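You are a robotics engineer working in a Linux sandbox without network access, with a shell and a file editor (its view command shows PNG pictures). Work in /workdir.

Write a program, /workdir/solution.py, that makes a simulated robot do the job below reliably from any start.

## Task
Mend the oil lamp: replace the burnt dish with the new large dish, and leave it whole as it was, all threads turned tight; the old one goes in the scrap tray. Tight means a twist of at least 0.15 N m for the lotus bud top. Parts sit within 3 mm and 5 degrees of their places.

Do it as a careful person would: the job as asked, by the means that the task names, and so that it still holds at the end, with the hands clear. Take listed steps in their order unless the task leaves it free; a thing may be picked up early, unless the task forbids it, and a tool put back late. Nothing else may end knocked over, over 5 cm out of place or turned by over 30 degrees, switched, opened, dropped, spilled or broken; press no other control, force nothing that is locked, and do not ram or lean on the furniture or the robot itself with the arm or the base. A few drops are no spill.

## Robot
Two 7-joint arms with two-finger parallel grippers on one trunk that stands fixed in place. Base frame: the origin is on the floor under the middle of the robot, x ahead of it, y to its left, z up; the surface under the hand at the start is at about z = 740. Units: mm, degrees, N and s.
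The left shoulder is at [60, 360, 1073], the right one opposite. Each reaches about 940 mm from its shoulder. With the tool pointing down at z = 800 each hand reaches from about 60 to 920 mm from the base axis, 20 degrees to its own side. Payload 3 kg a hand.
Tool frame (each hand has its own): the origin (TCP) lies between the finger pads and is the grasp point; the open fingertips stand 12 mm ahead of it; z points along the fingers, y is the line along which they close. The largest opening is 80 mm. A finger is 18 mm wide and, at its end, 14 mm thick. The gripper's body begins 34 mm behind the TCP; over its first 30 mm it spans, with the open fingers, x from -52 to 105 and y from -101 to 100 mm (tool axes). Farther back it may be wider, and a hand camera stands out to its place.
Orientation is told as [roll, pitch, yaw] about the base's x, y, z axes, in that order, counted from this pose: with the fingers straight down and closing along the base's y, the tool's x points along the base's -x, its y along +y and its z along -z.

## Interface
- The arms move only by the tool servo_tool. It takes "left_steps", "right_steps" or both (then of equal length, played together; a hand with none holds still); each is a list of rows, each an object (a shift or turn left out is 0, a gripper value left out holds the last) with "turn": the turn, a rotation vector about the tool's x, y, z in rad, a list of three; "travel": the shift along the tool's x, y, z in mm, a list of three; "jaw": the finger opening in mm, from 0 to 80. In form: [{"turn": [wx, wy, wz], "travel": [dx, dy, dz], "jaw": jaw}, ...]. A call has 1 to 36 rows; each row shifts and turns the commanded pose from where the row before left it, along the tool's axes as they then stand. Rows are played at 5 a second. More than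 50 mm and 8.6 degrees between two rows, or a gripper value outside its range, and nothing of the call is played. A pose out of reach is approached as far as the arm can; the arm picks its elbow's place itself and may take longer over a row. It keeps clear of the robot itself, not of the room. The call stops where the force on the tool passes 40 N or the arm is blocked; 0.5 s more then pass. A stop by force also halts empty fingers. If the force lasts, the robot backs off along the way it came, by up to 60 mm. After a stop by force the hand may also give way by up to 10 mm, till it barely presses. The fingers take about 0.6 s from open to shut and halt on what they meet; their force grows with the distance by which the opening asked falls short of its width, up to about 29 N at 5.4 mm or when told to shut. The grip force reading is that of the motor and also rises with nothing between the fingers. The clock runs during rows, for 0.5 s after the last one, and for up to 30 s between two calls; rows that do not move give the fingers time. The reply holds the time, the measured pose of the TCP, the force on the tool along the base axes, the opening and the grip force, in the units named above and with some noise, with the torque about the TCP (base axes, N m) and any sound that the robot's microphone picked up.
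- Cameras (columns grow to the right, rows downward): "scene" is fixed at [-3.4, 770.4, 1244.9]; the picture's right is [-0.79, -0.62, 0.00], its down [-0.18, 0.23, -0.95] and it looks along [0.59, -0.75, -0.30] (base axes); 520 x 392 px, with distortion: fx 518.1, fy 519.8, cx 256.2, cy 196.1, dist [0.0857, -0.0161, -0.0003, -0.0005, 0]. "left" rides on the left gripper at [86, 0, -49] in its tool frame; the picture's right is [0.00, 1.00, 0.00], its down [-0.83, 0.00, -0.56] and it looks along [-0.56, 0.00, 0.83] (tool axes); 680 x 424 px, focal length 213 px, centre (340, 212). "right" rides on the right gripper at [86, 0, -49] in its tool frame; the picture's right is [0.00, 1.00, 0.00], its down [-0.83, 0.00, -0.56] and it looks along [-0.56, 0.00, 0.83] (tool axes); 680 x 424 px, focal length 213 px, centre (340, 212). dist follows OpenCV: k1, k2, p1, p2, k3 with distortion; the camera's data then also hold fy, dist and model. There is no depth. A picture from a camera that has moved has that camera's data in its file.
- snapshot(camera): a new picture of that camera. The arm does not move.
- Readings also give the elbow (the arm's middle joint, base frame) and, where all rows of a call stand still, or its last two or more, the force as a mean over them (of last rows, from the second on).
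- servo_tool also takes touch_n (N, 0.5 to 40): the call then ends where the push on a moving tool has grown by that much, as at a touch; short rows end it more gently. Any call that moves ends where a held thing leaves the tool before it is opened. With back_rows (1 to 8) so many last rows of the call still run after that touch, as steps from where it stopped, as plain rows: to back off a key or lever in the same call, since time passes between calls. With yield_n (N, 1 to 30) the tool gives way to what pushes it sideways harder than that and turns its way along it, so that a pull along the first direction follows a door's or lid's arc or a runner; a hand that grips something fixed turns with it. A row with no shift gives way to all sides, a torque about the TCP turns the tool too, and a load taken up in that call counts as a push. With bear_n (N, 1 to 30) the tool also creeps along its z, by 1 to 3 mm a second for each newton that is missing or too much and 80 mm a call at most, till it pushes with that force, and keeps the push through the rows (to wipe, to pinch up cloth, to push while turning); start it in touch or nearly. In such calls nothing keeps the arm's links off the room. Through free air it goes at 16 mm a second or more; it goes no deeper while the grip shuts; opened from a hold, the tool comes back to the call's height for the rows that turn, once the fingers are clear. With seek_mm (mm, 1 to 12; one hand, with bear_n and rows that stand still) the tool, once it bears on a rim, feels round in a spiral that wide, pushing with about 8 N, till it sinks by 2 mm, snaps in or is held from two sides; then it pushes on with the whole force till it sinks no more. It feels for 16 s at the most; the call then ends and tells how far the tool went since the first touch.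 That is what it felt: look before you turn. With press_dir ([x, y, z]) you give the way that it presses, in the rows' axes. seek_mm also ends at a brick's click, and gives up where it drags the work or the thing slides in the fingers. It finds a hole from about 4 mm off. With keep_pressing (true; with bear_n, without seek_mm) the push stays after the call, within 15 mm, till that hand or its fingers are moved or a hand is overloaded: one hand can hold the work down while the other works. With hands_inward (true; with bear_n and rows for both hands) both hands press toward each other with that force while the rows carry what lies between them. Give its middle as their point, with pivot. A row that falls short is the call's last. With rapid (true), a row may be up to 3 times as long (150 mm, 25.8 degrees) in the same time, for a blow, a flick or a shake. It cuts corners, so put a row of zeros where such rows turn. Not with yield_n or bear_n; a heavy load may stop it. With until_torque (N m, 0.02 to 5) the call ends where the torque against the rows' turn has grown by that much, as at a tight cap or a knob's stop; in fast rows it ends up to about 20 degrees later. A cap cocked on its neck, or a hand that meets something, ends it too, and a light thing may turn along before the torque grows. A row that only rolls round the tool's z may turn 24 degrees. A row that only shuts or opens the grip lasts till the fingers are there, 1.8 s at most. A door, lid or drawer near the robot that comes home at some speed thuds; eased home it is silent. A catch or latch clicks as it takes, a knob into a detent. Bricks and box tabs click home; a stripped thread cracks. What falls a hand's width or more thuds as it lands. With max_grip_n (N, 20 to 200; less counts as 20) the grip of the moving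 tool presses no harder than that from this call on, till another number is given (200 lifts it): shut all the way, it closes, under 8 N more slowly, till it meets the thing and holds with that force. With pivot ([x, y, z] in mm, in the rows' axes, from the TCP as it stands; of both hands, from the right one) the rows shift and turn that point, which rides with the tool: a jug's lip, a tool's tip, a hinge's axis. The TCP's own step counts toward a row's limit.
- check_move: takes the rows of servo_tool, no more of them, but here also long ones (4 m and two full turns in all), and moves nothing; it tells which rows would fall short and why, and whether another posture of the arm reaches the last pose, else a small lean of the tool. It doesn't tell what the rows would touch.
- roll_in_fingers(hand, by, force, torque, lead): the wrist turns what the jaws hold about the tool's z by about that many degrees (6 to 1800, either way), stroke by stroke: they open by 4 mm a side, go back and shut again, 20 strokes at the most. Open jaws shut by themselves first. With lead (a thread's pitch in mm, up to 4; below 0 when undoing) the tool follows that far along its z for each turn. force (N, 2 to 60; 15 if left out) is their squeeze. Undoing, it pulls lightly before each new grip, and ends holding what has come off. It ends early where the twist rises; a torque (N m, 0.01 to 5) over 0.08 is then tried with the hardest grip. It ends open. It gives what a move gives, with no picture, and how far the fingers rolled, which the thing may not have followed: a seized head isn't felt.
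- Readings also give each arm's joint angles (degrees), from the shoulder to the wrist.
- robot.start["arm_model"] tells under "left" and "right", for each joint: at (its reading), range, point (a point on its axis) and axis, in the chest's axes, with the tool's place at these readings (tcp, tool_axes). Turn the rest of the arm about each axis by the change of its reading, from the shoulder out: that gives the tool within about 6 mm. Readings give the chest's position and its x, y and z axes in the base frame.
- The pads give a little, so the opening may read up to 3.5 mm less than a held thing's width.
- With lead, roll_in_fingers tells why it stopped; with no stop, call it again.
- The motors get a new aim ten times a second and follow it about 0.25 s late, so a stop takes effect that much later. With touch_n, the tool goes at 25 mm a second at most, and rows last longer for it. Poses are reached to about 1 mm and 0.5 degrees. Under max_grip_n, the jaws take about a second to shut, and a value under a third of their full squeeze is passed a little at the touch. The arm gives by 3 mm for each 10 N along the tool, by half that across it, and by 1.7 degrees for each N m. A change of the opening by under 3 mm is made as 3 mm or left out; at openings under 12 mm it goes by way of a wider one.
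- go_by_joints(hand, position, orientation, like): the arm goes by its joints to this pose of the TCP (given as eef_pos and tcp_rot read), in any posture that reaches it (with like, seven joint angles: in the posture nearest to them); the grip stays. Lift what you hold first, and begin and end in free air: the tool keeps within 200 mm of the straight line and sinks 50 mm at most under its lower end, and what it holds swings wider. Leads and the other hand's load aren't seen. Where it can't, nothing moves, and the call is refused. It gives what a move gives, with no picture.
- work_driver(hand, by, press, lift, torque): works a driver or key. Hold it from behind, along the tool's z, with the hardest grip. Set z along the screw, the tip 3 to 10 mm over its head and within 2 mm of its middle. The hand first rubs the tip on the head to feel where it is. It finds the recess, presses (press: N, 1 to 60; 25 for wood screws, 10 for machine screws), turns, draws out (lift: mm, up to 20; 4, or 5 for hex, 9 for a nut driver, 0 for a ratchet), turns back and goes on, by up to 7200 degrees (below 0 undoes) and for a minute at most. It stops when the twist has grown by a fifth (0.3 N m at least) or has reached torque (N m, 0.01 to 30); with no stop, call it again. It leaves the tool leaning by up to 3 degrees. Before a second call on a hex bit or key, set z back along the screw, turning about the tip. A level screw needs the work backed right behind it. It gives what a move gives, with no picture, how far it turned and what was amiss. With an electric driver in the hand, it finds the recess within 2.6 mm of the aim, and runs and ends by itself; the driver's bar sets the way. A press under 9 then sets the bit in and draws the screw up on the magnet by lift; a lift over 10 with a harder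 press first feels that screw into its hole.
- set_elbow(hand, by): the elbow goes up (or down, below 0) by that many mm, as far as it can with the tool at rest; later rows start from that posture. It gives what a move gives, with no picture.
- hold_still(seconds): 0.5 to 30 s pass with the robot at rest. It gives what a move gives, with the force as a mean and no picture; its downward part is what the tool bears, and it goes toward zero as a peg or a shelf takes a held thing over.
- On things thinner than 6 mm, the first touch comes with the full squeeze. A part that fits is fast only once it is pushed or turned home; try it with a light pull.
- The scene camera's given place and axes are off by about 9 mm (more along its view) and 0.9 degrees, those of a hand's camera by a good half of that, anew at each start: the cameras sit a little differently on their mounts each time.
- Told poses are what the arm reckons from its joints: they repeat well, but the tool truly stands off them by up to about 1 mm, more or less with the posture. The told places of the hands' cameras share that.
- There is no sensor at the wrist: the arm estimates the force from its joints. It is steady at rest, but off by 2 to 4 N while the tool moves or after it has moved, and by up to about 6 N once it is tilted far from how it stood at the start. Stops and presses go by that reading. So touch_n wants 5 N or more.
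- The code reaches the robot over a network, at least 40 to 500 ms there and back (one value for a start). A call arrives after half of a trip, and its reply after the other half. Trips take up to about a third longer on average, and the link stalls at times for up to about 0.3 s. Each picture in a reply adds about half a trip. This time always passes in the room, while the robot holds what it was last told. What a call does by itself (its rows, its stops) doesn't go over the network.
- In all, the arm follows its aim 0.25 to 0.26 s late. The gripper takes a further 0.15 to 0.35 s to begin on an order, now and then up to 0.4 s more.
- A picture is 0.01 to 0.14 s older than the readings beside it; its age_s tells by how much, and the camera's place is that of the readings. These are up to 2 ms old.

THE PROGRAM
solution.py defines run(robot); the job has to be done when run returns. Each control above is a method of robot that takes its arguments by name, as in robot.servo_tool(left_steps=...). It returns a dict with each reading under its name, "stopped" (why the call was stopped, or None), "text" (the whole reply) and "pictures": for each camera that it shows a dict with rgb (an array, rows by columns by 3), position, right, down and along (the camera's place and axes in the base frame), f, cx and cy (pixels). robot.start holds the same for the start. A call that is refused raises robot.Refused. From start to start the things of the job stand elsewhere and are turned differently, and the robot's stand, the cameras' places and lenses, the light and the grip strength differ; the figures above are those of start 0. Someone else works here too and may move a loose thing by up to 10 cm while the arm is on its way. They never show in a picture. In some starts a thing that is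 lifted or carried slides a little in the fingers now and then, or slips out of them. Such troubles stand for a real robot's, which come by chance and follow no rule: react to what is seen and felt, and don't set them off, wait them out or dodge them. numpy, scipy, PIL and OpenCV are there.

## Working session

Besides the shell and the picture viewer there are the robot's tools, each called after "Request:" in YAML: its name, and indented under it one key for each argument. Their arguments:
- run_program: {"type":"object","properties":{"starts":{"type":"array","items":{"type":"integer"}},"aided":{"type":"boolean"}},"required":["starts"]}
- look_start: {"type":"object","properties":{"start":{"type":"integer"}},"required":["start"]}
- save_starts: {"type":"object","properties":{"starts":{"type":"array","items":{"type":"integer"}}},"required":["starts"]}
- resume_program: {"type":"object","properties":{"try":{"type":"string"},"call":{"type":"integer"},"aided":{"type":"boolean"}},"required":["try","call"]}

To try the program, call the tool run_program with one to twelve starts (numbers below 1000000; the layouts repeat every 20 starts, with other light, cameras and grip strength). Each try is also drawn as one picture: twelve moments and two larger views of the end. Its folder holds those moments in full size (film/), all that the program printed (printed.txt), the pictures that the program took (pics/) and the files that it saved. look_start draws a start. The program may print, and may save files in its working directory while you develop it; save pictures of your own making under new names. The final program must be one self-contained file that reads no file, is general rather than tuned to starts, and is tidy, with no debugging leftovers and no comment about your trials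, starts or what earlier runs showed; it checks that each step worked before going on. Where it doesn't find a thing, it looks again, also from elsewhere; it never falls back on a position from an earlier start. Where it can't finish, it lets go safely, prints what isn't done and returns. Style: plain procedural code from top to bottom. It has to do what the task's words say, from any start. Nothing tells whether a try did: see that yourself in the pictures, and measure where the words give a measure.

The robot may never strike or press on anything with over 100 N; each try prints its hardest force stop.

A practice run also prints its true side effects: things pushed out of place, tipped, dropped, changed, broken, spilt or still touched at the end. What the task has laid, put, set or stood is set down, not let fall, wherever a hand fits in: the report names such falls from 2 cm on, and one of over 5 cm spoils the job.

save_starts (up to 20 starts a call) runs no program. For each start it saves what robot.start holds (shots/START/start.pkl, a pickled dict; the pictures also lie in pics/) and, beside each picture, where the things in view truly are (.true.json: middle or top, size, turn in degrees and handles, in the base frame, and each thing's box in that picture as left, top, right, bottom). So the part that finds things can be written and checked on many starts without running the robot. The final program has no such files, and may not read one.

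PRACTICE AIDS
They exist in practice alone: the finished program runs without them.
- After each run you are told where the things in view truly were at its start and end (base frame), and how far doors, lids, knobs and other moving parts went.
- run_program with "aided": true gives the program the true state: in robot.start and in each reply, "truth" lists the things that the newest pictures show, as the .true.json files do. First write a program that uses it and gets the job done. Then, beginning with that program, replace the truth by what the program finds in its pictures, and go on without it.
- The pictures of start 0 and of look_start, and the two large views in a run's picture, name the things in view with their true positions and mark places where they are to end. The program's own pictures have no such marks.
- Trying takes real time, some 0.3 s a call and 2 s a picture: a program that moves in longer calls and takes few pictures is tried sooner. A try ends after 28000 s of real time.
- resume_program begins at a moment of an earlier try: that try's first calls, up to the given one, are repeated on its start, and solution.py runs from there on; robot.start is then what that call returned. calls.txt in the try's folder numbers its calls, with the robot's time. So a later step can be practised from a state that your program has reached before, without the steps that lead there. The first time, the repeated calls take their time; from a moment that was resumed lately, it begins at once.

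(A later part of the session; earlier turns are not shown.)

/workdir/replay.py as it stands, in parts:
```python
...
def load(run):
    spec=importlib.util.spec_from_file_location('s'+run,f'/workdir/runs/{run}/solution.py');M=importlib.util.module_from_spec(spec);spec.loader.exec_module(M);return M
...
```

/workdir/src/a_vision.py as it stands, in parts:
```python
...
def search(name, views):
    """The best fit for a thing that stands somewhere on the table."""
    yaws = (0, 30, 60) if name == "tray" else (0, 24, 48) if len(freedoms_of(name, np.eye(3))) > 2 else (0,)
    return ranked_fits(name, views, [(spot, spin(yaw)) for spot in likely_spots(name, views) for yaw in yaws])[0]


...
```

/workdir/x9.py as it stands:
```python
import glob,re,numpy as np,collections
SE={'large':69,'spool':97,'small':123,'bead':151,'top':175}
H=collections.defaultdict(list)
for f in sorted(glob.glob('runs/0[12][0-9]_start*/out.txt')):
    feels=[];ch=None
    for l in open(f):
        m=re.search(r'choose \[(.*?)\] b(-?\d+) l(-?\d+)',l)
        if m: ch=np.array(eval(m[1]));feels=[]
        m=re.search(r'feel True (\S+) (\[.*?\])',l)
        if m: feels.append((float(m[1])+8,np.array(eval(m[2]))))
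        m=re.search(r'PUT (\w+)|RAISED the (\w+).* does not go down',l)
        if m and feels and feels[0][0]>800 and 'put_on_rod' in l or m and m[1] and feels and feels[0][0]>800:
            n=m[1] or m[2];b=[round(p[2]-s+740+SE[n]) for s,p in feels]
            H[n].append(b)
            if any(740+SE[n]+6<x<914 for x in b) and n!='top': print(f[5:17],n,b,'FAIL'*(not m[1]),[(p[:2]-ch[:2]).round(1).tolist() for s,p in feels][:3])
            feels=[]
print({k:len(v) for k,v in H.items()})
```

```bash
cd /workdir && cat runs/029_start147/out.txt | cut -c1-200 | sed -n 1,400p | grep -v "twist\|choose" | head -170
```

```text
   0.0 plan {}
  16.4   locate lamp True s0.59 err [-2.8, -1.1, 0.0] yaw 1.0 tilt 0.0/0
  16.4   locate tray True s0.56 err [-1.8, -1.8, 0.0] yaw 35.6 tilt 0.0/None
  16.4   locate large dish True s0.75 err [-2.6, -1.1, 0.0] yaw -0.2 tilt 0.0/0
  37.8   locate lamp True s0.58 err [-1.6, 0.3, 0.0] yaw -0.0 tilt 0.0/0
  43.0   feel False 927.5 [574.7, 184.6, 927.7] [0.1, 0.9, 0.8]
  43.0   locate lamp True s0.49 err [-0.9, 0.4, 0.0] yaw 0.1 tilt 0.0/0
  44.8   locate lamp True s0.50 err [-1.1, 0.5, 0.0] yaw 0.2 tilt 0.0/0
  47.6   locate lamp True s0.48 err [0.1, -2.0, -0.0] yaw 0.1 tilt 0.0/0
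  50.5   locate lamp True s0.57 err [-2.4, -1.1, -0.0] yaw 0.2 tilt 0.0/0
  52.5   locate lamp True s0.57 err [-0.9, -0.5, -0.0] yaw 0.1 tilt 0.0/0
  63.5   locate lamp True s0.57 err [-1.0, -0.7, -0.0] yaw 0.1 tilt 0.0/0
  72.8   locate lamp True s0.56 err [-1.1, -0.9, 0.0] yaw -0.9 tilt 0.0/0
  82.1   locate lamp True s0.57 err [-1.1, -0.8, 0.0] yaw -0.7 tilt 0.0/0
  91.5   locate lamp True s0.58 err [-1.5, -1.7, 0.0] yaw -0.8 tilt 0.0/0
 101.1   locate lamp True s0.58 err [-1.3, -1.0, 0.0] yaw -0.8 tilt 0.0/0
 110.4   locate lamp True s0.58 err [-1.3, -1.0, -0.0] yaw -0.9 tilt 0.0/0
 119.9   locate lamp True s0.57 err [-0.8, -1.1, -0.0] yaw -0.6 tilt 0.0/0
 129.6   locate lamp True s0.58 err [-0.9, -1.1, -0.0] yaw -0.8 tilt 0.0/0
 136.3   feel False 941.3 [575.1, 183.3, 941.3] [0.4, 0.7, -1.7]
 137.7 took top call 62
 141.1   hold  s0.60/0.60 fit err [-1.7, 0.4, -1.3] yaw 18.0 tilt 0.0/0 | kept err [-1.7, 0.4, -0.4] yaw 18.0 tilt 0.0/0 gap 26.6
 146.6   feel True 740.0 [500.6, 340.1, 758.4] [0.4, 0.4, 1.8]
 150.4   locate top True s0.66 err [-1.6, -2.5, 0.0] yaw 18.0 tilt 0.0/0
 150.4 LAID top table call 71
 154.8   locate lamp True s0.55 err [-2.3, -1.8, -0.0] yaw -0.5 tilt 0.0/0
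 160.8   feel False 905.5 [574.2, 182.4, 905.8] [-0.6, -0.4, 1.1]
 160.8   locate lamp True s0.49 err [-1.5, -1.0, -0.0] yaw -1.0 tilt 0.0/0
 164.5 took bead call 79
 167.9   hold  s0.66/0.73 fit err [-1.8, 0.2, -1.0] yaw -0.8 tilt 0.0/0 | kept err [-1.8, 0.2, -0.4] yaw -0.8 tilt 0.0/0 gap 27.4
 173.3   feel True 740.0 [419.9, 159.3, 754.6] [0.6, 1.8, 0.6]
 177.1   locate bead True s0.88 err [-1.9, -1.7, 0.0] yaw -1.0 tilt 0.0/0
 177.1 LAID bead table call 88
 181.2   locate lamp True s0.63 err [-1.8, -2.4, -0.0] yaw -1.1 tilt 0.0/0
 186.2   feel False 892.0 [574.2, 180.8, 892.3] [0.1, -0.3, 3.0]
 186.2   locate lamp True s0.63 err [-1.7, -2.2, -0.0] yaw -0.4 tilt 0.0/0
 190.0 took small dish call 96
 193.4   hold  s0.63/0.64 fit err [-1.7, -2.0, 0.2] yaw -0.4 tilt 0.0/1 | kept err [-1.7, -1.8, -0.3] yaw -0.4 tilt 0.0/1 gap 23.2
 199.1   feel True 740.0 [619.9, 358.0, 769.1] [1.2, -0.3, 0.3]
 202.9   locate small dish True s0.68 err [-1.2, -1.7, 0.0] yaw 0.0 tilt 0.0/0
 202.9 LAID small dish table call 105
 206.5   locate lamp True s0.76 err [-2.1, -2.4, -0.0] yaw -0.1 tilt 0.0/0
 212.3   feel False 854.5 [574.4, 180.9, 855.6] [1.0, -1.1, 0.6]
 212.3   locate lamp True s0.75 err [-1.0, -1.7, -0.0] yaw -0.7 tilt 0.0/0
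 217.6 took spool call 114
 221.6   hold  s0.78/0.78 fit err [-1.7, 0.1, -1.0] yaw -1.1 tilt 0.0/0 | kept err [-1.6, 0.2, -1.0] yaw -1.1 tilt 0.0/0 gap 23.2
 227.0   feel True 740.0 [360.2, 99.8, 758.5] [1.3, -0.3, 1.6]
 231.1   locate spool True s0.76 err [-2.3, -1.1, 0.0] yaw -1.0 tilt 0.0/0
 231.1 LAID spool table call 123
 235.1   locate lamp True s0.75 err [-1.6, -2.2, -0.0] yaw -0.4 tilt 0.0/0
 240.9   feel False 836.0 [575.0, 181.5, 835.6] [0.7, 0.1, 1.8]
 240.9   locate lamp True s0.74 err [-1.1, -1.8, -0.0] yaw -0.7 tilt 0.0/0
 245.2 took burnt dish call 131
 247.6   hold  s0.82/0.82 fit err [-2.6, -0.4, 0.2] yaw 0.6 tilt 0.0/0 | kept err [-2.3, -0.1, -1.0] yaw 0.6 tilt 0.0/0 gap 23.2
 247.6   locate tray True s0.54 err [-1.2, -1.6, 0.0] yaw 34.6 tilt 0.0/None
 255.2   feel True 740.0 [369.1, -102.1, 770.8] [0.1, 0.1, 0.5]
 259.1   locate burnt dish True s0.74 err [-2.4, -0.7, 0.0] yaw -0.5 tilt 0.0/0
 259.1 LAID burnt dish tray call 140
 268.0   locate large dish True s0.63 err [-0.2, 0.7, 0.0] yaw 0.3 tilt 0.0/0
 273.1   feel False 764.0 [572.7, 28.1, 764.7] [0.0, 1.6, 2.0]
 273.1   locate large dish True s0.59 err [-0.8, 0.4, 0.0] yaw 0.3 tilt 0.0/0
 275.2 took large dish call 147
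 285.3   hold  s0.54/0.55 fit err [-0.5, -1.1, 2.8] yaw -1.4 tilt 0.0/4 | kept err [-0.6, -1.1, -0.7] yaw -1.4 tilt 0.0/4 gap 23.2
 285.3   locate lamp True s0.61 err [-1.9, -5.4, -0.0] yaw -0.7 tilt 0.0/0
 288.6   hold  s0.57/0.56 fit err [-0.9, -0.9, 3.2] yaw -0.7 tilt 0.0/4 | kept err [-0.9, -1.0, -0.8] yaw -0.7 tilt 0.0/4 gap 23.2
 288.6   locate lamp True s0.64 err [-1.6, -5.7, -0.0] yaw -0.7 tilt 0.0/0
 294.5   feel True 825.8 [574.6, 177.3, 945.9] [0.7, -0.1, -0.8]
 313.2   feel True 825.8 [572.7, 176.8, 945.9] [0.5, -0.4, 1.4]
 331.4   feel True 825.8 [572.3, 174.0, 945.8] [-0.6, 0.7, 0.9]
 349.5   feel True 825.8 [573.7, 174.5, 945.2] [0.4, -0.3, 2.4]
 373.3   feel True 825.8 [576.0, 181.1, 878.9] [-0.6, 1.5, -0.6]
 373.3 put_on_rod RAISED the large dish does not go down the rod
 377.1   hold  s0.56/0.64 fit err [153.3, 22.9, 144.9] yaw -28.0 tilt 6.9/5 | kept err [-1.1, -0.6, -1.0] yaw -0.8 tilt 0.0/5 gap 23.2
 382.4   feel True 740.0 [379.8, 297.8, 765.2] [-0.4, 0.6, -0.8]
 385.3 LAID large dish table call 171
 385.3 PUT large dish call 171
 393.9   fallen large dish 3 4 s0.87 err [-2.9, -3.3, 0.0] yaw -0.6 tilt 0.0/0 [([375.0, 303.0, 754.0], 0)]
 393.9 found large dish False call 177
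 399.8   fallen large dish 4 1 s0.50 err [26.8, 48.8, 0.0] yaw -0.5 tilt 0.0/0 [([345.0, 252.0, 754.0], 0)]
 406.1   feel False 764.0 [377.4, 298.5, 764.4] [0.9, 1.0, 1.4]
 406.1   fallen large dish 5 1 s0.21 err [44.0, 82.6, 0.0] yaw 3.1 tilt 0.0/0 [([326.0, 219.0, 754.0], 0)]
 413.9 close_on RAISED the fingers missed the large dish
 413.9 take RAISED the fingers missed the large dish
 422.5   fallen large dish 3 4 s0.80 err [-3.9, -3.3, 0.0] yaw -0.4 tilt 0.0/0 [([326.0, 219.0, 754.0], 0)]
 422.5 found large dish False call 192
 428.8   fallen large dish 4 1 s0.82 err [-2.5, -0.7, 0.0] yaw -0.3 tilt 0.0/0 [([326.0, 219.0, 754.0], 0)]
 435.2   feel False 764.0 [328.7, 216.0, 764.3] [0.8, 0.4, 3.3]
 435.2   fallen large dish 5 1 s0.86 err [-2.0, -0.3, 0.0] yaw -0.3 tilt 0.0/0 [([326.0, 219.0, 754.0], 0)]
 441.7 took large dish call 201
 445.4   hold  s0.68/0.69 fit err [-1.5, -1.0, 1.2] yaw 0.5 tilt 0.0/0 | kept err [-1.7, -1.4, -1.0] yaw 0.5 tilt 0.0/0 gap 23.2
 445.4   locate lamp True s0.41 err [-3.8, -4.2, -0.0] yaw -0.7 tilt 0.0/0
 451.2   feel True 825.7 [574.1, 178.6, 944.7] [0.5, 0.3, 1.1]
 466.9   feel True 825.7 [574.8, 180.8, 833.5] [0.1, 1.8, -1.0]
 472.5   sits True s0.67 err [-2.9, -3.5, 0.0] yaw -0.7 tilt 0.0/0 rel -1.0
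 472.5 PUT large dish call 212
 477.1   locate spool True s0.77 err [-2.2, -0.7, 0.0] yaw -1.0 tilt 0.0/0
 482.2   feel False 757.5 [359.8, 99.9, 758.6] [1.4, -0.1, 1.6]
 482.2   locate spool True s0.80 err [-1.6, -1.0, 0.0] yaw -1.0 tilt 0.0/0
 485.2 took spool call 220
 489.1   hold  s0.81/0.80 fit err [-2.2, -1.2, -0.9] yaw -1.7 tilt 0.0/0 | kept err [-2.2, -1.0, -0.8] yaw -1.7 tilt 0.0/0 gap 23.6
 489.1   locate lamp True s0.60 err [-3.4, -3.9, -0.0] yaw -1.8 tilt 0.0/0
 493.9   feel True 847.5 [575.0, 178.9, 939.0] [0.1, -0.1, 2.6]
 493.9   STOP stopped in row 3 (left hand): it sank and bears again, or is held from two sides; the commanded pose is now the measured one
 505.7   feel True 847.5 [575.7, 181.8, 855.3] [0.6, 0.5, 1.8]
 508.3 PUT spool call 229
 512.0   locate small dish True s0.68 err [-1.3, -2.7, 0.0] yaw 0.1 tilt 0.0/0
 516.8   feel False 769.0 [619.4, 357.9, 769.8] [0.9, 0.7, 2.1]
 516.8   locate small dish True s0.71 err [-0.9, -2.0, 0.0] yaw 0.6 tilt 0.0/0
 519.9 took small dish call 237
 522.5   hold  s0.78/0.78 fit err [-2.3, -2.4, 1.3] yaw 0.1 tilt 0.0/0 | kept err [-2.2, -1.4, -0.9] yaw 0.2 tilt 0.0/0 gap 23.2
 522.5   locate lamp True s0.62 err [-2.7, -4.1, -0.0] yaw -1.7 tilt 0.0/0
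 527.5   feel True 884.8 [574.1, 177.3, 949.7] [0.4, -0.2, 1.3]
 539.9   feel True 884.8 [575.5, 180.9, 892.5] [0.2, -0.3, 2.7]
 545.2   sits True s0.65 err [-2.3, -4.2, 0.0] yaw 0.0 tilt 0.0/0 rel -1.2
 545.2 PUT small dish call 248
 550.0   locate bead True s0.89 err [-1.6, -1.3, 0.0] yaw -1.0 tilt 0.0/0
 554.6   feel False 754.5 [419.4, 159.9, 754.2] [0.5, 1.6, 1.6]
 554.6   locate bead True s0.75 err [-0.9, -1.0, 0.0] yaw -1.0 tilt 0.0/0
 556.4 took bead call 255
 559.5   hold  s0.55/0.67 fit err [-1.3, 0.0, -0.4] yaw 0.0 tilt 0.0/6 | kept err [-1.3, 0.0, -1.0] yaw 0.0 tilt 0.0/6 gap 27.4
 559.5   locate lamp True s0.55 err [-2.9, -1.2, -0.0] yaw -1.9 tilt 0.0/0
 562.0   hold  s0.55/0.66 fit err [-1.9, 0.3, -0.6] yaw 0.0 tilt 0.0/6 | kept err [-1.9, 0.3, -1.2] yaw 0.0 tilt 0.0/6 gap 27.4
 562.0   locate lamp True s0.54 err [-2.9, -1.2, -0.0] yaw -2.1 tilt 0.0/0
 566.4   feel True 897.3 [573.5, 181.6, 923.9] [0.6, 0.9, -0.2]
 568.0   feel True 897.3 [573.9, 181.8, 919.1] [1.4, 1.5, 2.5]
 569.5   feel True 897.3 [573.8, 181.6, 919.0] [0.8, 2.0, 1.7]
 571.1   feel True 897.3 [573.8, 181.6, 918.1] [0.6, 0.9, -1.0]
 572.7   feel True 897.3 [573.7, 181.9, 917.4] [0.9, 1.0, -0.4]
 572.7 put_on_rod RAISED the bead does not go down the rod
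 576.5   hold  s0.66/0.54 fit err [151.0, -0.8, 146.1] yaw 7.0 tilt 15.3/3 | kept err [-1.6, -0.2, -3.3] yaw -0.5 tilt 0.0/3 gap 27.4
 581.9   feel True 740.0 [419.9, 179.6, 752.8] [-0.1, 1.8, 2.1]
 584.3 LAID bead table call 274
 584.3 PUT bead call 274
 593.5   fallen bead 3 4 s0.91 err [-3.8, -3.2, 0.0] yaw 18.0 tilt 0.0/0 [([423.0, 181.0, 749.0], 0)]
 593.5 found bead False call 280
 598.6   fallen bead 4 1 s0.91 err [-2.6, -1.5, 0.0] yaw 18.0 tilt 0.0/0 [([423.0, 181.0, 749.0], 0)]
 604.1   feel False 754.5 [420.7, 180.0, 754.5] [0.2, 0.6, 2.1]
 604.1   fallen bead 5 1 s0.89 err [-2.2, -1.6, 0.0] yaw 18.0 tilt 0.0/0 [([423.0, 181.0, 749.0], 0)]
 608.2 took bead call 288
 611.7   hold  s0.38/0.59 fit err [-1.6, -1.7, 0.4] yaw 18.2 tilt 0.0/1 | kept err [-1.6, -1.7, 0.4] yaw 18.2 tilt 0.0/1 gap 27.7
 611.7   locate lamp True s0.63 err [-2.0, -1.4, -0.0] yaw -1.6 tilt 0.0/0
 615.6   feel True 897.6 [574.2, 181.5, 932.5] [1.4, 1.0, 0.0]
 615.6   STOP stopped in row 3 (left hand): it sank and bears again, or is held from two sides; the commanded pose is now the measured one
 624.3   feel True 897.6 [575.1, 181.8, 905.7] [0.0, 0.4, 1.5]
 626.6 PUT bead call 297
 630.1   locate top True s0.62 err [-1.8, -2.2, 0.0] yaw 18.0 tilt 0.0/0
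 634.8   feel False 758.5 [499.7, 338.7, 758.5] [-0.5, 0.1, 0.8]
 634.8   locate top True s0.79 err [-1.4, -1.8, 0.0] yaw 18.0 tilt 0.0/0
 636.6 took top call 304
 639.6   hold  s0.46/0.45 fit err [-1.8, -0.9, 1.0] yaw 20.1 tilt 0.0/4 | kept err [-1.8, -0.9, 0.4] yaw 20.1 tilt 0.0/4 gap 26.2
 639.6   locate lamp True s0.62 err [-1.9, -1.6, -0.0] yaw -1.7 tilt 0.0/0
 643.3   feel True 925.5 [573.9, 181.6, 939.4] [0.0, 1.0, 0.7]
 643.3   STOP stopped in row 3 (left hand): it sank and bears again, or is held from two sides; the commanded pose is now the measured one
 649.4   feel True 925.5 [574.7, 181.1, 933.7] [0.7, -0.3, 0.6]
 653.2 PUT top call 312
 657.6   locate lamp True s0.54 err [-1.3, -1.9, -0.0] yaw -1.4 tilt 0.0/0
 668.7   locate lamp True s0.50 err [-1.1, -1.7, -0.0] yaw -1.5 tilt 0.0/0
 678.5   locate lamp True s0.50 err [-1.3, -1.9, -0.0] yaw -1.6 tilt 0.0/0
 688.2   locate lamp True s0.48 err [-1.5, -1.6, -0.0] yaw -1.9 tilt 0.0/0
 698.1   locate lamp True s0.49 err [-1.4, -0.5, -0.0] yaw -1.6 tilt 0.0/0
 708.3   locate lamp True s0.49 err [-1.4, -1.1, -0.0] yaw -2.0 tilt 0.0/0
 718.2   locate lamp True s0.48 err [-1.3, -0.8, -0.0] yaw -1.8 tilt 0.0/0
 727.9   locate lamp True s0.48 err [-1.4, -0.8, -0.0] yaw -1.8 tilt 0.0/0
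 737.2   locate lamp True s0.43 err [-1.8, -0.2, -0.0] yaw -1.9 tilt 0.0/0
 745.9   locate lamp True s0.43 err [-2.0, -0.3, -0.0] yaw -1.9 tilt 0.0/0
 754.6   locate lamp True s0.43 err [-1.6, -0.2, -0.0] yaw -1.8 tilt 0.0/0
 763.5   locate lamp True s0.49 err [-1.6, -0.4, -0.0] yaw -1.2 tilt 0.0/0
 771.9   locate lamp True s0.50 err [-1.8, -0.3, -0.0] yaw -1.4 tilt 0.0/0
 778.5   locate lamp True s0.65 err [-2.9, -2.9, -0.0] yaw -1.1 tilt 0.0/0
 781.5   locate tray True s0.45 err [-2.0, -0.9, 0.0] yaw 35.7 tilt 0.0/None
```

```bash
cd /workdir && ls -ld --time-style=full-iso runs/02[6-9]* | awk '{print $7,$9}'; python x9.py; cat > x10.py <<'E'
import pickle,glob,numpy as np,re
for f in sorted(glob.glob('runs/02[2-9]_start*/log.pkl')):
    L=pickle.load(open(f,'rb'));prev=None
    for i,(n,kw,r) in enumerate(L):
        if 'seek_mm' in kw:
            d=np.array(r['left_eef_pos'])-prev['left_eef_pos']
            print(f[5:17],kw['seek_mm'],'dt %.1f'%(r['clock']-prev['clock']),d.round(1),round(prev['left_eef_pos'][2]),'gap',r['left_finger_gap'],(r['stopped'] or '')[30:70], re.findall(r'[^.\n]*first touch[^\n]*',r['text'])[:1][0][:90] if 'first touch' in r['text'] else '')
        if 'clock' in r: prev=r
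E
python x10.py | tail -70 | cut -c1-170
```

```text
18:53:40.294078728 runs/026_start134
18:51:03.706073005 runs/026_start136
18:52:04.662075233 runs/026_start137
18:54:21.530080235 runs/026_start138
19:23:15.830143622 runs/027_start140
19:15:43.734127099 runs/027_start141
19:19:00.866134304 runs/027_start142
19:18:09.366132421 runs/027_start143
19:14:01.614123366 runs/027_start144
19:15:18.846126189 runs/027_start145
19:38:40.806177429 runs/028_start104
19:33:07.574165250 runs/028_start108
19:37:56.926175826 runs/028_start140
19:57:37.998218993 runs/029_start146
20:02:40.518230050 runs/029_start147
19:55:32.938214422 runs/029_start148
19:57:19.618218321 runs/029_start149
19:56:03.174215527 runs/029_start150
19:56:08.718215730 runs/029_start151
19:56:02.886215517 runs/029_start152
19:56:00.406215426 runs/029_start153
19:58:49.758221616 runs/029_start154
19:55:43.630214813 runs/029_start155
016_start0/o large [906, 809]  [[0.3, -0.7], [1.0, -0.7]]
016_start0/o bead [920, 904, 889]  [[0.0, -0.3], [-1.4, -1.3], [-0.6, -0.6]]
016_start16/ spool [905, 837]  [[-0.1, 0.2], [-1.0, 1.4]]
016_start16/ small [920, 905, 863]  [[-0.4, -0.6], [-0.4, 0.0], [-1.7, 5.3]]
016_start16/ bead [921, 904, 890]  [[-0.1, -0.4], [-1.3, -0.6], [-1.4, 0.4]]
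016_start3/o large [908, 812]  [[0.0, 0.0], [0.1, 0.0]]
017_start101 spool [920, 905, 837]  [[0.5, -0.3], [-0.1, -0.2], [-0.2, -0.5]]
017_start101 small [906, 905, 863]  [[0.2, -0.8], [-0.2, -0.8], [-0.1, -0.7]]
017_start102 small [921, 896, 884, 864]  [[1.0, -0.3], [0.6, -1.8], [0.4, -1.5]]
017_start105 large [905, 809]  [[0.0, 0.0], [0.3, 0.5]]
017_start107 small [905, 863]  [[-0.2, -0.4], [-0.1, -0.2]]
020_start123 spool [857, 837]  [[-0.1, -1.6], [-0.1, -1.1]]
024_start130 spool [905, 905, 837]  [[-0.1, 0.1], [-0.3, -0.1], [-0.3, -0.5]]
024_start130 small [905, 863]  [[0.4, -0.6], [0.0, -0.6]]
024_start131 large [905, 809]  [[0.4, 0.2], [0.4, -0.2]]
025_start104 bead [921, 906, 906, 906, 906] FAIL [[0.7, 0.1], [-1.1, -1.4], [-1.1, -1.3]]
025_start132 spool [905, 905, 905, 904, 837]  [[-0.2, -0.1], [-0.3, 0.0], [-0.2, 0.0]]
025_start134 large [905, 809]  [[0.2, 0.5], [0.0, 0.8]]
025_start134 spool [920, 904, 837]  [[0.8, -0.3], [-0.4, -0.8], [-0.6, -1.1]]
026_start134 spool [905, 905, 905, 905, 837]  [[-0.4, -0.2], [-0.4, -0.3], [-0.3, -0.3]]
026_start134 small [905, 904, 863]  [[0.3, -0.5], [0.4, -0.8], [0.2, -0.8]]
026_start136 spool [905, 905, 905, 836]  [[-0.1, 0.3], [-0.1, 0.3], [-0.1, 0.1]]
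026_start136 small [905, 863]  [[0.0, -0.9], [0.2, -0.9]]
026_start137 large [905, 809]  [[0.0, -0.3], [-0.4, -1.0]]
026_start137 small [905, 905, 863]  [[0.3, -0.9], [0.4, -0.9], [0.0, -1.0]]
026_start138 large [905, 809]  [[0.0, -0.7], [0.4, -1.3]]
027_start140 large [906, 905, 809]  [[0.8, -0.6], [0.7, -0.5], [0.5, 0.0]]
027_start142 bead [905, 890]  [[-0.7, -0.9], [-0.5, -1.2]]
027_start145 large [905, 809]  [[0.4, -1.2], [0.8, -0.8]]
028_start104 spool [920, 850, 837]  [[0.1, -0.3], [-0.2, -1.0], [-0.1, -0.7]]
028_start104 small [922, 907, 865]  [[0.8, 0.1], [-1.8, 1.0], [-1.0, 0.7]]
028_start140 small [885, 863]  [[-0.4, 0.1], [-0.4, 0.0]]
029_start146 large [905, 905, 905, 905, 905] FAIL [[-0.1, -0.7], [0.2, -0.9], [0.2, -0.9]]
029_start147 large [921, 921, 921, 920, 854] FAIL [[0.3, -0.7], [-1.6, -1.2], [-2.0, -4.0]]
029_start147 bead [910, 905, 905, 904, 903] FAIL [[0.8, 0.2], [1.2, 0.4], [1.1, 0.2]]
029_start149 bead [918, 904, 904, 904, 904] FAIL [[0.4, -0.6], [-0.9, -1.9], [-0.9, -1.9]]
029_start150 large [835, 809]  [[-0.4, -0.6], [-0.3, -0.3]]
029_start150 small [905, 863]  [[0.2, -0.9], [0.1, -0.7]]
029_start151 large [826, 810]  [[-0.8, -1.2], [-0.9, -1.4]]
029_start152 large [905, 905, 809]  [[0.9, -0.9], [0.8, -0.9], [0.7, -1.6]]
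029_start153 small [905, 863]  [[-0.2, -0.9], [-0.7, -0.8]]
029_start154 large [841, 809]  [[0.4, -0.1], [0.4, -0.2]]
029_start154 spool [905, 837]  [[0.3, -0.6], [0.7, -0.7]]
029_start154 small [906, 905, 863]  [[0.6, -0.7], [0.3, -0.7], [0.3, -0.3]]
029_start154 bead [905, 891]  [[0.3, 0.0], [0.5, -0.1]]
{'large': 47, 'spool': 45, 'small': 46, 'bead': 45, 'top': 42}
022_start108 2 dt 7.3 [  0.   -1.9 -29. ] 933 gap 27.0 it sank and bears again, or is held from the left tool went since the first touch: [-0.1, -1.8, -29.1]
024_start108 2 dt 7.0 [ -1.   -1.5 -29.2] 933 gap 26.7 it sank and bears again, or is held from the left tool went since the first touch: [-1.2, -1.3, -29.3]
024_start108 2 dt 7.0 [-0.4 -0.7 -4.3] 938 gap 26.4 it sank and bears again, or is held from the left tool went since the first touch: [-0.1, 0.0, 0.0]
024_start130 2 dt 12.9 [ -0.2   0.6 -79.7] 943 gap 23.0  
024_start130 2 dt 6.3 [ -1.5  -0.9 -29.6] 933 gap 27.7 it sank and bears again, or is held from the left tool went since the first touch: [-0.9, -1.0, -29.4]
024_start131 2 dt 6.2 [ -1.9   0.  -28.8] 933 gap 27.6 it sank and bears again, or is held from the left tool went since the first touch: [-0.8, 0.1, -15.0]
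025_start104 2 dt 5.3 [ -1.8  -1.4 -13.3] 933 gap 27.0 it sank and bears again, or is held from the left tool went since the first touch: [-1.7, -1.3, -13.1]
025_start104 2 dt 6.7 [ -2.2   0.  -29.4] 934 gap 27.2 it sank and bears again, or is held from the left tool went since the first touch: [-0.8, 0.4, -28.7]
025_start130 2 dt 7.4 [ -1.6  -1.4 -29.4] 934 gap 27.7 it sank and bears again, or is held from the left tool went since the first touch: [-1.7, -1.6, -29.4]
025_start132 2 dt 6.4 [ -1.3  -0.3 -29.4] 933 gap 27.3 it sank and bears again, or is held from the left tool went since the first touch: [-1.7, -0.3, -29.3]
025_start133 2 dt 14.2 [ -0.9  -1.  -28.3] 932 gap 27.5 it sank and bears again, or is held from the left tool went since the first touch: [-0.9, -0.8, -0.1]
025_start134 2 dt 5.3 [ -1.3  -0.5 -14.8] 937 gap 22.8 it sank and bears again, or is held from the left tool went since the first touch: [-1.2, -0.3, -15.0]
025_start134 2 dt 6.5 [ -1.7  -0.7 -29. ] 932 gap 27.5 it sank and bears again, or is held from the left tool went since the first touch: [-1.5, -1.0, -29.1]
025_start134 2 dt 6.0 [-0.4  0.3 -4.9] 938 gap 26.5 it sank and bears again, or is held from the left tool went since the first touch: [-0.6, 0.2, -4.7]
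025_start135 2 dt 12.7 [ -0.7   0.2 -65.4] 936 gap 22.5  
025_start135 2 dt 13.6 [ -0.3  -0.4 -56.9] 950 gap 22.8  the left tool went since the first touch: [-0.6, -0.2, -42.3]
025_start135 2 dt 9.7 [ 0.8  0.9 -4.8] 938 gap 26.5 it sank and bears again, or is held from the left tool went since the first touch: [0.4, 0.6, 0.1]
026_start134 2 dt 8.7 [ -1.5  -0.4 -28.4] 932 gap 27.5 it sank and bears again, or is held from the left tool went since the first touch: [-1.4, -0.2, 0.0]
026_start134 2 dt 10.7 [-1.7 -0.4 -5.7] 939 gap 26.9 it sank and bears again, or is held from the left tool went since the first touch: [-0.4, 0.3, -0.1]
026_start137 2 dt 8.5 [ -1.6  -0.5 -28.7] 932 gap 27.4 it sank and bears again, or is held from the left tool went since the first touch: [-1.0, -0.9, -0.1]
027_start140 2 dt 6.4 [ -1.4  -0.6 -29.1] 934 gap 27.4 it sank and bears again, or is held from the left tool went since the first touch: [-1.4, -0.5, -29.1]
027_start140 2 dt 3.5 [-1.1  0.4 -5.5] 939 gap 26.4 it sank and bears again, or is held from the left tool went since the first touch: [-1.2, 0.3, -5.5]
027_start142 2 dt 15.3 [-0.5 -1.2 -4.2] 938 gap 26.6 it sank and bears again, or is held from the left tool went since the first touch: [0.2, -0.4, 0.0]
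028_start104 2 dt 12.6 [ -0.2  -0.7 -34.6] 937 gap 22.5  
028_start104 2 dt 7.3 [ -2.4   0.7 -15. ] 951 gap 22.5 it sank and bears again, or is held from the left tool went since the first touch: [-2.2, 0.6, -15.1]
028_start104 2 dt 7.9 [ -1.3   0.2 -28.9] 934 gap 27.5 it sank and bears again, or is held from the left tool went since the first touch: [-1.2, 0.3, 0.0]
029_start146 2 dt 16.7 [  2.   -0.7 -57.8] 950 gap 22.8 it sank and bears again, or is held from the left tool went since the first touch: [1.0, 0.1, 0.0]
029_start146 2 dt 4.2 [-0.8 -1.3 -5.5] 939 gap 26.4 it sank and bears again, or is held from the left tool went since the first touch: [-0.9, -1.4, -5.5]
029_start147 2 dt 17.4 [-2.  -0.7  0.1] 946 gap 23.2  the left tool went since the first touch: [-2.2, -0.8, 0.1]
029_start147 3 dt 17.0 [ 0.  -2.5  0. ] 946 gap 23.2  the left tool went since the first touch: [0.0, -2.3, 0.0]
029_start147 4 dt 16.9 [ 1.6  0.7 -0.1] 946 gap 23.2  the left tool went since the first touch: [1.5, 0.5, -0.1]
029_start147 5 dt 21.3 [  2.4   6.3 -44.8] 945 gap 23.2  the left tool went since the first touch: [2.3, 7.0, -44.7]
029_start147 2 dt 11.2 [  0.9   2.7 -53.1] 945 gap 23.2  the left tool went since the first touch: [1.0, 2.7, -52.9]
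029_start147 2 dt 6.6 [  0.4   2.9 -15.5] 939 gap 23.6 it sank and bears again, or is held from the left tool went since the first touch: [0.7, 2.9, -15.4]
029_start147 2 dt 11.0 [  1.1   3.1 -51.9] 950 gap 23.2  the left tool went since the first touch: [0.6, 3.0, -51.8]
029_start147 2 dt 7.4 [  0.8   0.4 -26.8] 932 gap 27.7 it sank and bears again, or is held from the left tool went since the first touch: [0.8, 0.2, -14.5]
029_start147 2 dt 4.9 [ 0.8 -0.6 -5.7] 939 gap 26.6 it sank and bears again, or is held from the left tool went since the first touch: [1.3, -0.5, -5.7]
029_start148 2 dt 6.8 [ -1.4  -1.  -29.6] 935 gap 27.4 it sank and bears again, or is held from the left tool went since the first touch: [-1.3, -0.9, -29.5]
029_start148 2 dt 3.8 [-1.7 -1.  -5.5] 939 gap 26.6 it sank and bears again, or is held from the left tool went since the first touch: [-1.6, -1.3, -5.5]
029_start149 2 dt 12.0 [ -0.4  -1.  -61.1] 945 gap 23.0  the left tool went since the first touch: [-0.3, -0.5, -46.4]
029_start149 2 dt 5.2 [ -1.3  -1.1 -14. ] 933 gap 26.9 it sank and bears again, or is held from the left tool went since the first touch: [-1.5, -1.3, -14.1]
029_start149 2 dt 6.9 [ -0.6  -1.7 -29.3] 934 gap 27.4 it sank and bears again, or is held from the left tool went since the first touch: [-0.6, -1.6, -29.2]
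029_start149 2 dt 4.0 [-0.5 -0.3 -4.3] 938 gap 26.4 it sank and bears again, or is held from the left tool went since the first touch: [0.0, 0.0, 0.0]
029_start151 2 dt 9.2 [ -0.3  -1.2 -50.7] 938 gap 23.1  the left tool went since the first touch: [-0.3, -1.3, -50.7]
029_start151 2 dt 6.3 [ -1.7  -0.8 -29.4] 934 gap 27.6 it sank and bears again, or is held from the left tool went since the first touch: [-1.7, -0.6, -29.4]
029_start151 2 dt 4.3 [-2.4 -0.9 -5.4] 939 gap 26.6 it sank and bears again, or is held from the left tool went since the first touch: [-2.4, -0.8, -5.4]
```

```bash
cd /workdir && cat > x11.py <<'E'
import glob,re,numpy as np,math,collections,sys
res=collections.defaultdict(list)
for f in sorted(glob.glob('runs/02[5-9]_start*/out.txt')):
    L=open(f).read().split('\n');ch=None;feels=[];kept=None;lamp=None;at_take={};last_feel=None;first={}
    for l in L:
        m=re.search(r'choose \[(.*?)\] b(-?\d+) l(-?\d+)',l)
        if m: ch=(np.array(eval(m[1])),int(m[2]));feels=[]
        m=re.search(r'kept err (\[.*?\])',l)
        if m: kept=np.array(eval(m[1]))
        m=re.search(r'locate lamp True s\S+ err (\[.*?\])',l)
        if m: lamp=np.array(eval(m[1]))
        m=re.search(r'took (\w+)',l)
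        if m and m[1] not in at_take: at_take[m[1]]=(lamp,ch[1])
        m=re.search(r'feel True \S+ (\[.*?\])',l)
        if m: feels.append(np.array(eval(m[1])))
        m=re.search(r'PUT (\w+)',l)
        if m and feels and ch[0][2]>800 and kept is not None and 'burnt' in at_take:
            az=math.radians(math.degrees(math.atan2(ch[0][1]-360,ch[0][0]-60))+ch[1]);x=np.array([math.cos(az),math.sin(az)]);y=np.array([x[1],-x[0]])
            d=(feels[-1]-ch[0])[:2]
            e=[(at_take[k][0]-at_take['burnt'][0])[:2] for k in ('top','bead')]
            res[m[1]].append((len(feels)>1,d@x,d@y,*d,*e[0],*e[1],ch[1],at_take.get(m[1],at_take['burnt'])[1]))
np.set_printoptions(linewidth=200,suppress=True,precision=1)
for k,v in res.items():
    v=np.array(v,float);print(k,len(v),'seek',v[:,0].mean().round(2),'tool',v[:,1:3].mean(0),v[:,1:3].std(0),'base',v[:,3:5].mean(0),v[:,3:5].std(0),'top-burnt',v[:,5:7].mean(0),v[:,5:7].std(0),'bead-burnt',v[:,7:9].mean(0),v[:,7:9].std(0))
print(np.array(res['bead']))
E
python x11.py
```

```text
large 28 seek 0.39 tool [ 0.8 -0.1] [0.7 0.5] base [ 0.1 -0.5] [0.5 1. ] top-burnt [-0.2 -0.2] [0.5 0.4] bead-burnt [-0.1  0. ] [0.6 0.4]
spool 28 seek 0.32 tool [ 0.4 -0.2] [0.8 0.4] base [ 0.1 -0.4] [0.5 0.7] top-burnt [-0.2 -0.2] [0.5 0.4] bead-burnt [-0.1  0. ] [0.6 0.4]
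small 29 seek 0.38 tool [ 0.3 -0.3] [0.7 0.5] base [ 0.2 -0.3] [0.5 0.7] top-burnt [-0.2 -0.2] [0.5 0.4] bead-burnt [-0.1  0. ] [0.5 0.4]
bead 28 seek 0.54 tool [ 0.7 -0.1] [0.8 0.6] base [-0.4 -0.5] [0.8 0.6] top-burnt [-0.2 -0.2] [0.5 0.4] bead-burnt [-0.1  0. ] [0.6 0.4]
top 28 seek 0.36 tool [ 0.2 -0.1] [0.7 0.6] base [-0.1 -0.2] [0.7 0.6] top-burnt [-0.2 -0.2] [0.5 0.4] bead-burnt [-0.1  0. ] [0.6 0.4]
[[  1.    0.7   0.4  -0.8   0.3   0.3  -0.5   0.4   0.1 216.  247. ]
 [  1.    2.1   0.   -1.1  -1.8  -0.2  -0.8  -0.3  -0.8 249.  247. ]
 [  1.    1.1  -0.1  -0.9  -0.6  -0.3  -0.5  -0.3   0.1 247.  247. ]
 [  1.    2.1   0.2  -1.7  -1.3  -0.2   0.1   0.3   0.2 247.  247. ]
 [  1.    1.6   0.9  -1.8  -0.4  -1.2   0.1  -0.7   0.  247.  247. ]
 [  0.    0.8  -0.1  -0.6  -0.5   0.2  -0.1   0.    0.  250.  247. ]
 [  1.    1.8   0.3  -1.5  -1.   -0.1  -0.2  -0.1  -0.1 249.  247. ]
 [  0.    0.1  -0.2   0.   -0.2  -0.8  -0.5  -0.1  -0.1 249.  247. ]
 [  1.    1.3   0.5  -1.1  -0.8  -0.3   0.   -0.2   0.3 251.  247. ]
 [  0.    0.6  -0.7   0.   -0.9  -0.1  -0.4   0.2  -0.1 252.  247. ]
 [  1.    1.    0.6  -1.1  -0.4  -0.4  -0.2  -0.2   0.3 252.  247. ]
 [  0.    0.4  -0.7   0.2  -0.8   0.    0.    0.   -0.1 252.  247. ]
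 [  1.    1.1  -0.6  -0.5  -1.2  -0.9  -0.6  -1.   -0.3 250.  247. ]
 [  0.    0.1  -0.2   0.1  -0.2   1.   -0.5   1.4   0.2 246.  247. ]
 [  0.   -0.7  -0.4   0.8   0.2   0.6   0.7   1.    0.8 250.  247. ]
 [  0.    0.4  -0.4   0.1  -0.5  -1.2  -0.2  -1.    0.2 253.  247. ]
 [  1.    0.8   0.8  -1.1   0.1  -0.4   0.2  -0.3  -0.1 248.  247. ]
 [  0.    0.3   0.1  -0.3  -0.2   0.   -1.3   0.3  -1.3 247.  247. ]
 [  0.   -0.1  -0.1   0.1   0.   -1.   -0.4  -1.3  -0.1 248.  247. ]
 [  1.   -0.1  -1.9   1.9  -0.3   0.2   0.7  -0.4   0.8 277.  247. ]
 [  1.    1.1   0.5  -1.1  -0.5   0.   -0.1  -0.2   0.  254.  247. ]
 [  1.    1.8  -0.6  -0.2  -1.9   0.1   0.2   0.2   0.5 278.  247. ]
 [  0.   -0.1   0.3  -0.2   0.2   0.1   0.3   0.    0.4 248.  247. ]
 [  1.    1.1   0.2  -1.   -0.5  -0.6  -0.6  -0.5  -0.4 249.  247. ]
 [  0.   -0.4  -0.8   0.8  -0.4   0.    0.    0.2   0.1 253.  247. ]
 [  0.   -0.1   0.    0.1   0.1  -0.1  -0.3   0.    0.1 247.  247. ]
 [  1.   -0.3  -0.4   0.5  -0.1  -0.1   0.3   0.    0.4 248.  247. ]
 [  0.   -0.1  -0.9   0.6  -0.7   0.   -0.3   0.5  -0.3 250.  247. ]]
```

```bash
cd /workdir && cat > x12.py <<'E'
import glob,re,numpy as np,pickle,sys
from scipy.spatial.transform import Rotation as Rot
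N={'bead':'red enamel bead','top':'lotus bud top'}
name=sys.argv[1];rows=[]
for f in sorted(glob.glob('runs/02[5-9]_start*/out.txt')):
    L=pickle.load(open(f.replace('out.txt','log.pkl'),'rb'));lines=open(f).read().split('\n');err=None
    for k,l in enumerate(lines):
        m=re.search(rf'locate {name} True s\S+ err (\[.*?\])',l)
        if m: err=np.array(eval(m[1]))
        m=re.search(rf'took {name} call (\d+)',l)
        if m and err is not None and 'locate '+name in lines[k-1]:
            c=int(m[1])
            snap=[r for n,kw,r in L[:c] if n=='snapshot'][-1]
            t=[t for t in snap['truth'] if t['name']==N[name]][0]
            est=np.array(t['centre'])+err
            pre=[r for n,kw,r in L[:c] if 'left_eef_pos' in r][-1];post=L[c][2]
            R=Rot.from_euler('xyz',pre['left_tcp_rot'],degrees=True).as_matrix()@np.diag([-1,1,-1])
            d=R.T@(est-pre['left_eef_pos']);mv=R.T@(np.array(post['left_eef_pos'])-pre['left_eef_pos'])
            t2=[t for t in post['truth'] if t['name']==N[name]]
            h=[x for x in lines[k:k+6] if ' hold ' in x]
            tilt=re.search(r'tilt \S+/(\d+)',h[0]) if h else None
            print(f[5:17],d.round(1),mv.round(1),'grip',post['left_grasp_force'],'gap',post['left_finger_gap'],'tilt',t2[0]['tilt'] if t2 else None,tilt and tilt[1],'dyaw',t2[0]['yaw']-t['yaw'] if t2 else None)
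E
python x12.py bead; python x12.py top
```

```text
025_start104 [ 0.6 -0.1  3.8] [0.2 0.  0.4] grip 44.3 gap 27.2 tilt 0 6 dyaw 0.0
025_start130 [0.3 0.2 4.2] [-0.  -0.1  0. ] grip 23.2 gap 27.7 tilt 0 0 dyaw 0.0
025_start132 [0.3 0.4 3.9] [ 0.3 -0.  -0.1] grip 35.4 gap 27.3 tilt 0 0 dyaw 0.0
025_start133 [ 0.5 -0.5  3.7] [ 0.1 -0.  -0. ] grip 27.1 gap 27.5 tilt 0 0 dyaw 0.0
025_start134 [0.5 0.1 4.4] [0.2 0.2 1. ] grip 28.1 gap 27.5 tilt 0 0 dyaw 0.0
025_start135 [ 0.2 -0.5  4. ] [-0.   0.1 -0.1] grip 38.2 gap 27.2 tilt 0 0 dyaw 0.0
026_start134 [-0.2  0.3  3.3] [ 0.  -0.  -0.1] grip 29.9 gap 27.5 tilt 0 0 dyaw 0.0
026_start136 [-0.2  0.7  3.4] [ 0.1 -0.1 -0.3] grip 36.1 gap 27.3 tilt 0 0 dyaw 0.0
026_start138 [-0.3 -0.3  4. ] [-0.1  0.1 -0. ] grip 38.4 gap 27.4 tilt 0 0 dyaw 0.0
027_start140 [0.5 0.9 5.5] [-0.   0.2  0.2] grip 31.7 gap 27.6 tilt 1 None dyaw 1.0
027_start140 [-0.6  0.5  5.5] [-0.1  0.  -0.1] grip 31.4 gap 27.6 tilt 0 3 dyaw 0.0
027_start141 [-0.7  0.1  5.3] [ 0.1 -0.   0.2] grip 24.0 gap 27.7 tilt 0 None dyaw 0.0
027_start142 [ 0.4 -0.1  5.5] [ 0.2  0.1 -0.2] grip 37.6 gap 27.8 tilt 0 0 dyaw 0.0
027_start143 [0.  0.6 6.4] [ 0.  -0.   0.1] grip 40.7 gap 27.5 tilt 0 1 dyaw 0.0
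027_start144 [-0.5 -0.5  5. ] [-0.1  0.  -0.2] grip 30.3 gap 27.6 tilt 0 0 dyaw -1.0
027_start145 [0.  0.1 5. ] [ 0.   0.1 -0.2] grip 26.2 gap 27.6 tilt 0 0 dyaw 0.0
028_start104 [-0.4  0.2  5.3] [-0.1  0.1  0. ] grip 43.7 gap 27.5 tilt 0 0 dyaw 0.0
028_start140 [0.8 0.1 5.5] [-0.1 -0.1 -0.1] grip 31.9 gap 27.6 tilt 0 1 dyaw 0.0
029_start146 [-0.1  0.8  5.3] [0.1 0.1 0. ] grip 27.5 gap 27.8 tilt 0 0 dyaw 0.0
029_start147 [-0.6 -0.3  5.2] [ 0.   0.1 -0.1] grip 29.1 gap 27.4 tilt 0 6 dyaw 0.0
029_start148 [ 0.2 -0.2  5.8] [0. 0. 0.] grip 36.8 gap 27.4 tilt 0 0 dyaw 0.0
029_start149 [-0.1 -0.1  5.8] [ 0.   0.1 -0.1] grip 40.6 gap 27.6 tilt 0 9 dyaw 0.0
029_start150 [0.6 0.2 5.9] [ 0.1 -0.   1. ] grip 32.9 gap 27.6 tilt 0 0 dyaw 0.0
029_start151 [-0.4  0.7  6.2] [0.1 0.2 1. ] grip 27.0 gap 27.6 tilt 0 0 dyaw 0.0
029_start152 [-0.1 -0.1  5.8] [-0.   0.1 -0.1] grip 37.2 gap 27.8 tilt 0 0 dyaw 0.0
029_start153 [-0.3 -0.3  4.9] [ 0.   0.1 -0. ] grip 26.5 gap 27.6 tilt 0 0 dyaw 0.0
029_start154 [0.5 0.2 6.1] [0.  0.2 0.1] grip 45.2 gap 27.3 tilt 0 0 dyaw 0.0
029_start155 [-0.5 -0.1  5.4] [0.1 0.2 0.2] grip 38.5 gap 27.4 tilt 0 0 dyaw 0.0
025_start104 [ 0.2  0.3 -1.3] [0. 0. 0.] grip 44.1 gap 26.5 tilt 0 0 dyaw 0.0
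025_start130 [ 0.6  0.3 -2.1] [ 0.1  0.  -0.2] grip 23.0 gap 26.5 tilt 0 0 dyaw 0.0
025_start132 [ 0.   0.7 -1.6] [ 0.  -0.1 -0.3] grip 35.0 gap 26.5 tilt 1 1 dyaw 0.0
025_start133 [ 0.  -0.3 -0.8] [ 0.1 -0.1  0.5] grip 26.9 gap 26.8 tilt 0 0 dyaw 0.0
025_start134 [-0.5  0.7 -1.4] [-0.  -0.1 -0.2] grip 28.6 gap 26.9 tilt 1 None dyaw 0.0
025_start135 [-0.7  0.4 -1.9] [-0.2  0.  -0.2] grip 39.5 gap 26.5 tilt 0 1 dyaw 0.0
026_start134 [-0.1  0.3 -1.4] [ 0.  -0.   0.2] grip 29.3 gap 26.9 tilt 1 1 dyaw 0.0
026_start136 [-0.6 -0.1 -2.1] [-0.1  0.2 -0. ] grip 35.9 gap 26.4 tilt 0 0 dyaw 0.0
026_start137 [-0.8  0.2 -1.6] [-0.  -0.  -0.1] grip 40.9 gap 26.5 tilt 0 1 dyaw 0.0
026_start138 [-0.5  0.3 -1.7] [-0.8  0.4 -0.2] grip 37.8 gap 26.4 tilt 0 0 dyaw 0.0
027_start140 [-0.5 -0.  -2.1] [-0.1  0.1 -0.1] grip 31.3 gap 26.6 tilt 0 2 dyaw 0.0
027_start141 [-0.6  0.9 -1.2] [-0.   0.   0.7] grip 23.9 gap 26.6 tilt 0 0 dyaw 0.0
027_start142 [-0.5 -0.6 -1.6] [ 0.1 -0.2 -0.2] grip 37.2 gap 26.6 tilt 1 1 dyaw 0.0
027_start143 [-0.9  0.3 -1.6] [0.1 0.1 0.1] grip 40.4 gap 26.4 tilt 0 0 dyaw 0.0
027_start144 [-0.6  0.  -1.6] [ 0.1 -0.1  0.1] grip 29.7 gap 26.7 tilt 0 0 dyaw 0.0
027_start145 [ 0.3 -0.  -1. ] [0.  0.3 0. ] grip 26.1 gap 26.7 tilt 0 0 dyaw 0.0
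028_start104 [-0.5  0.6 -1.6] [0.4 0.3 0.4] grip 44.4 gap 26.5 tilt 1 1 dyaw -1.0
028_start140 [-0.1 -0.6 -1.4] [0.1 0.1 0.1] grip 31.8 gap 26.4 tilt 0 0 dyaw 0.0
029_start146 [ 0.4  0.3 -1.3] [0.3 0.3 0.2] grip 28.1 gap 26.4 tilt 0 0 dyaw -1.0
029_start147 [-0.4  0.3 -1.5] [ 0.1 -0.   0. ] grip 29.4 gap 26.6 tilt 0 4 dyaw 0.0
029_start148 [ 0.3  0.7 -1.7] [0. 0. 0.] grip 37.4 gap 26.6 tilt 0 0 dyaw 0.0
029_start149 [-0.3  0.3 -1.6] [-0.1  0.2 -0.1] grip 41.0 gap 26.4 tilt 0 0 dyaw 0.0
029_start150 [ 0.1  0.6 -1.3] [-0.   0.1  0.1] grip 33.1 gap 26.5 tilt 0 0 dyaw 0.0
029_start151 [ 0.8  0.6 -1.4] [ 0.1 -0.1 -0.1] grip 26.9 gap 26.6 tilt 1 1 dyaw 0.0
029_start152 [-0.7  0.7 -0.9] [0.1 0.4 0.3] grip 36.8 gap 26.5 tilt 0 0 dyaw 0.0
029_start153 [-0.2  0.3 -1.4] [0.1 0.1 0.1] grip 25.9 gap 26.7 tilt 0 0 dyaw 0.0
029_start154 [-0.3 -0.3 -2. ] [ 0.1  0.1 -0. ] grip 45.5 gap 26.4 tilt 0 0 dyaw 0.0
029_start155 [-1.   0.4 -1.6] [-0.1  0.2  0. ] grip 39.6 gap 26.2 tilt 0 0 dyaw 0.0
```

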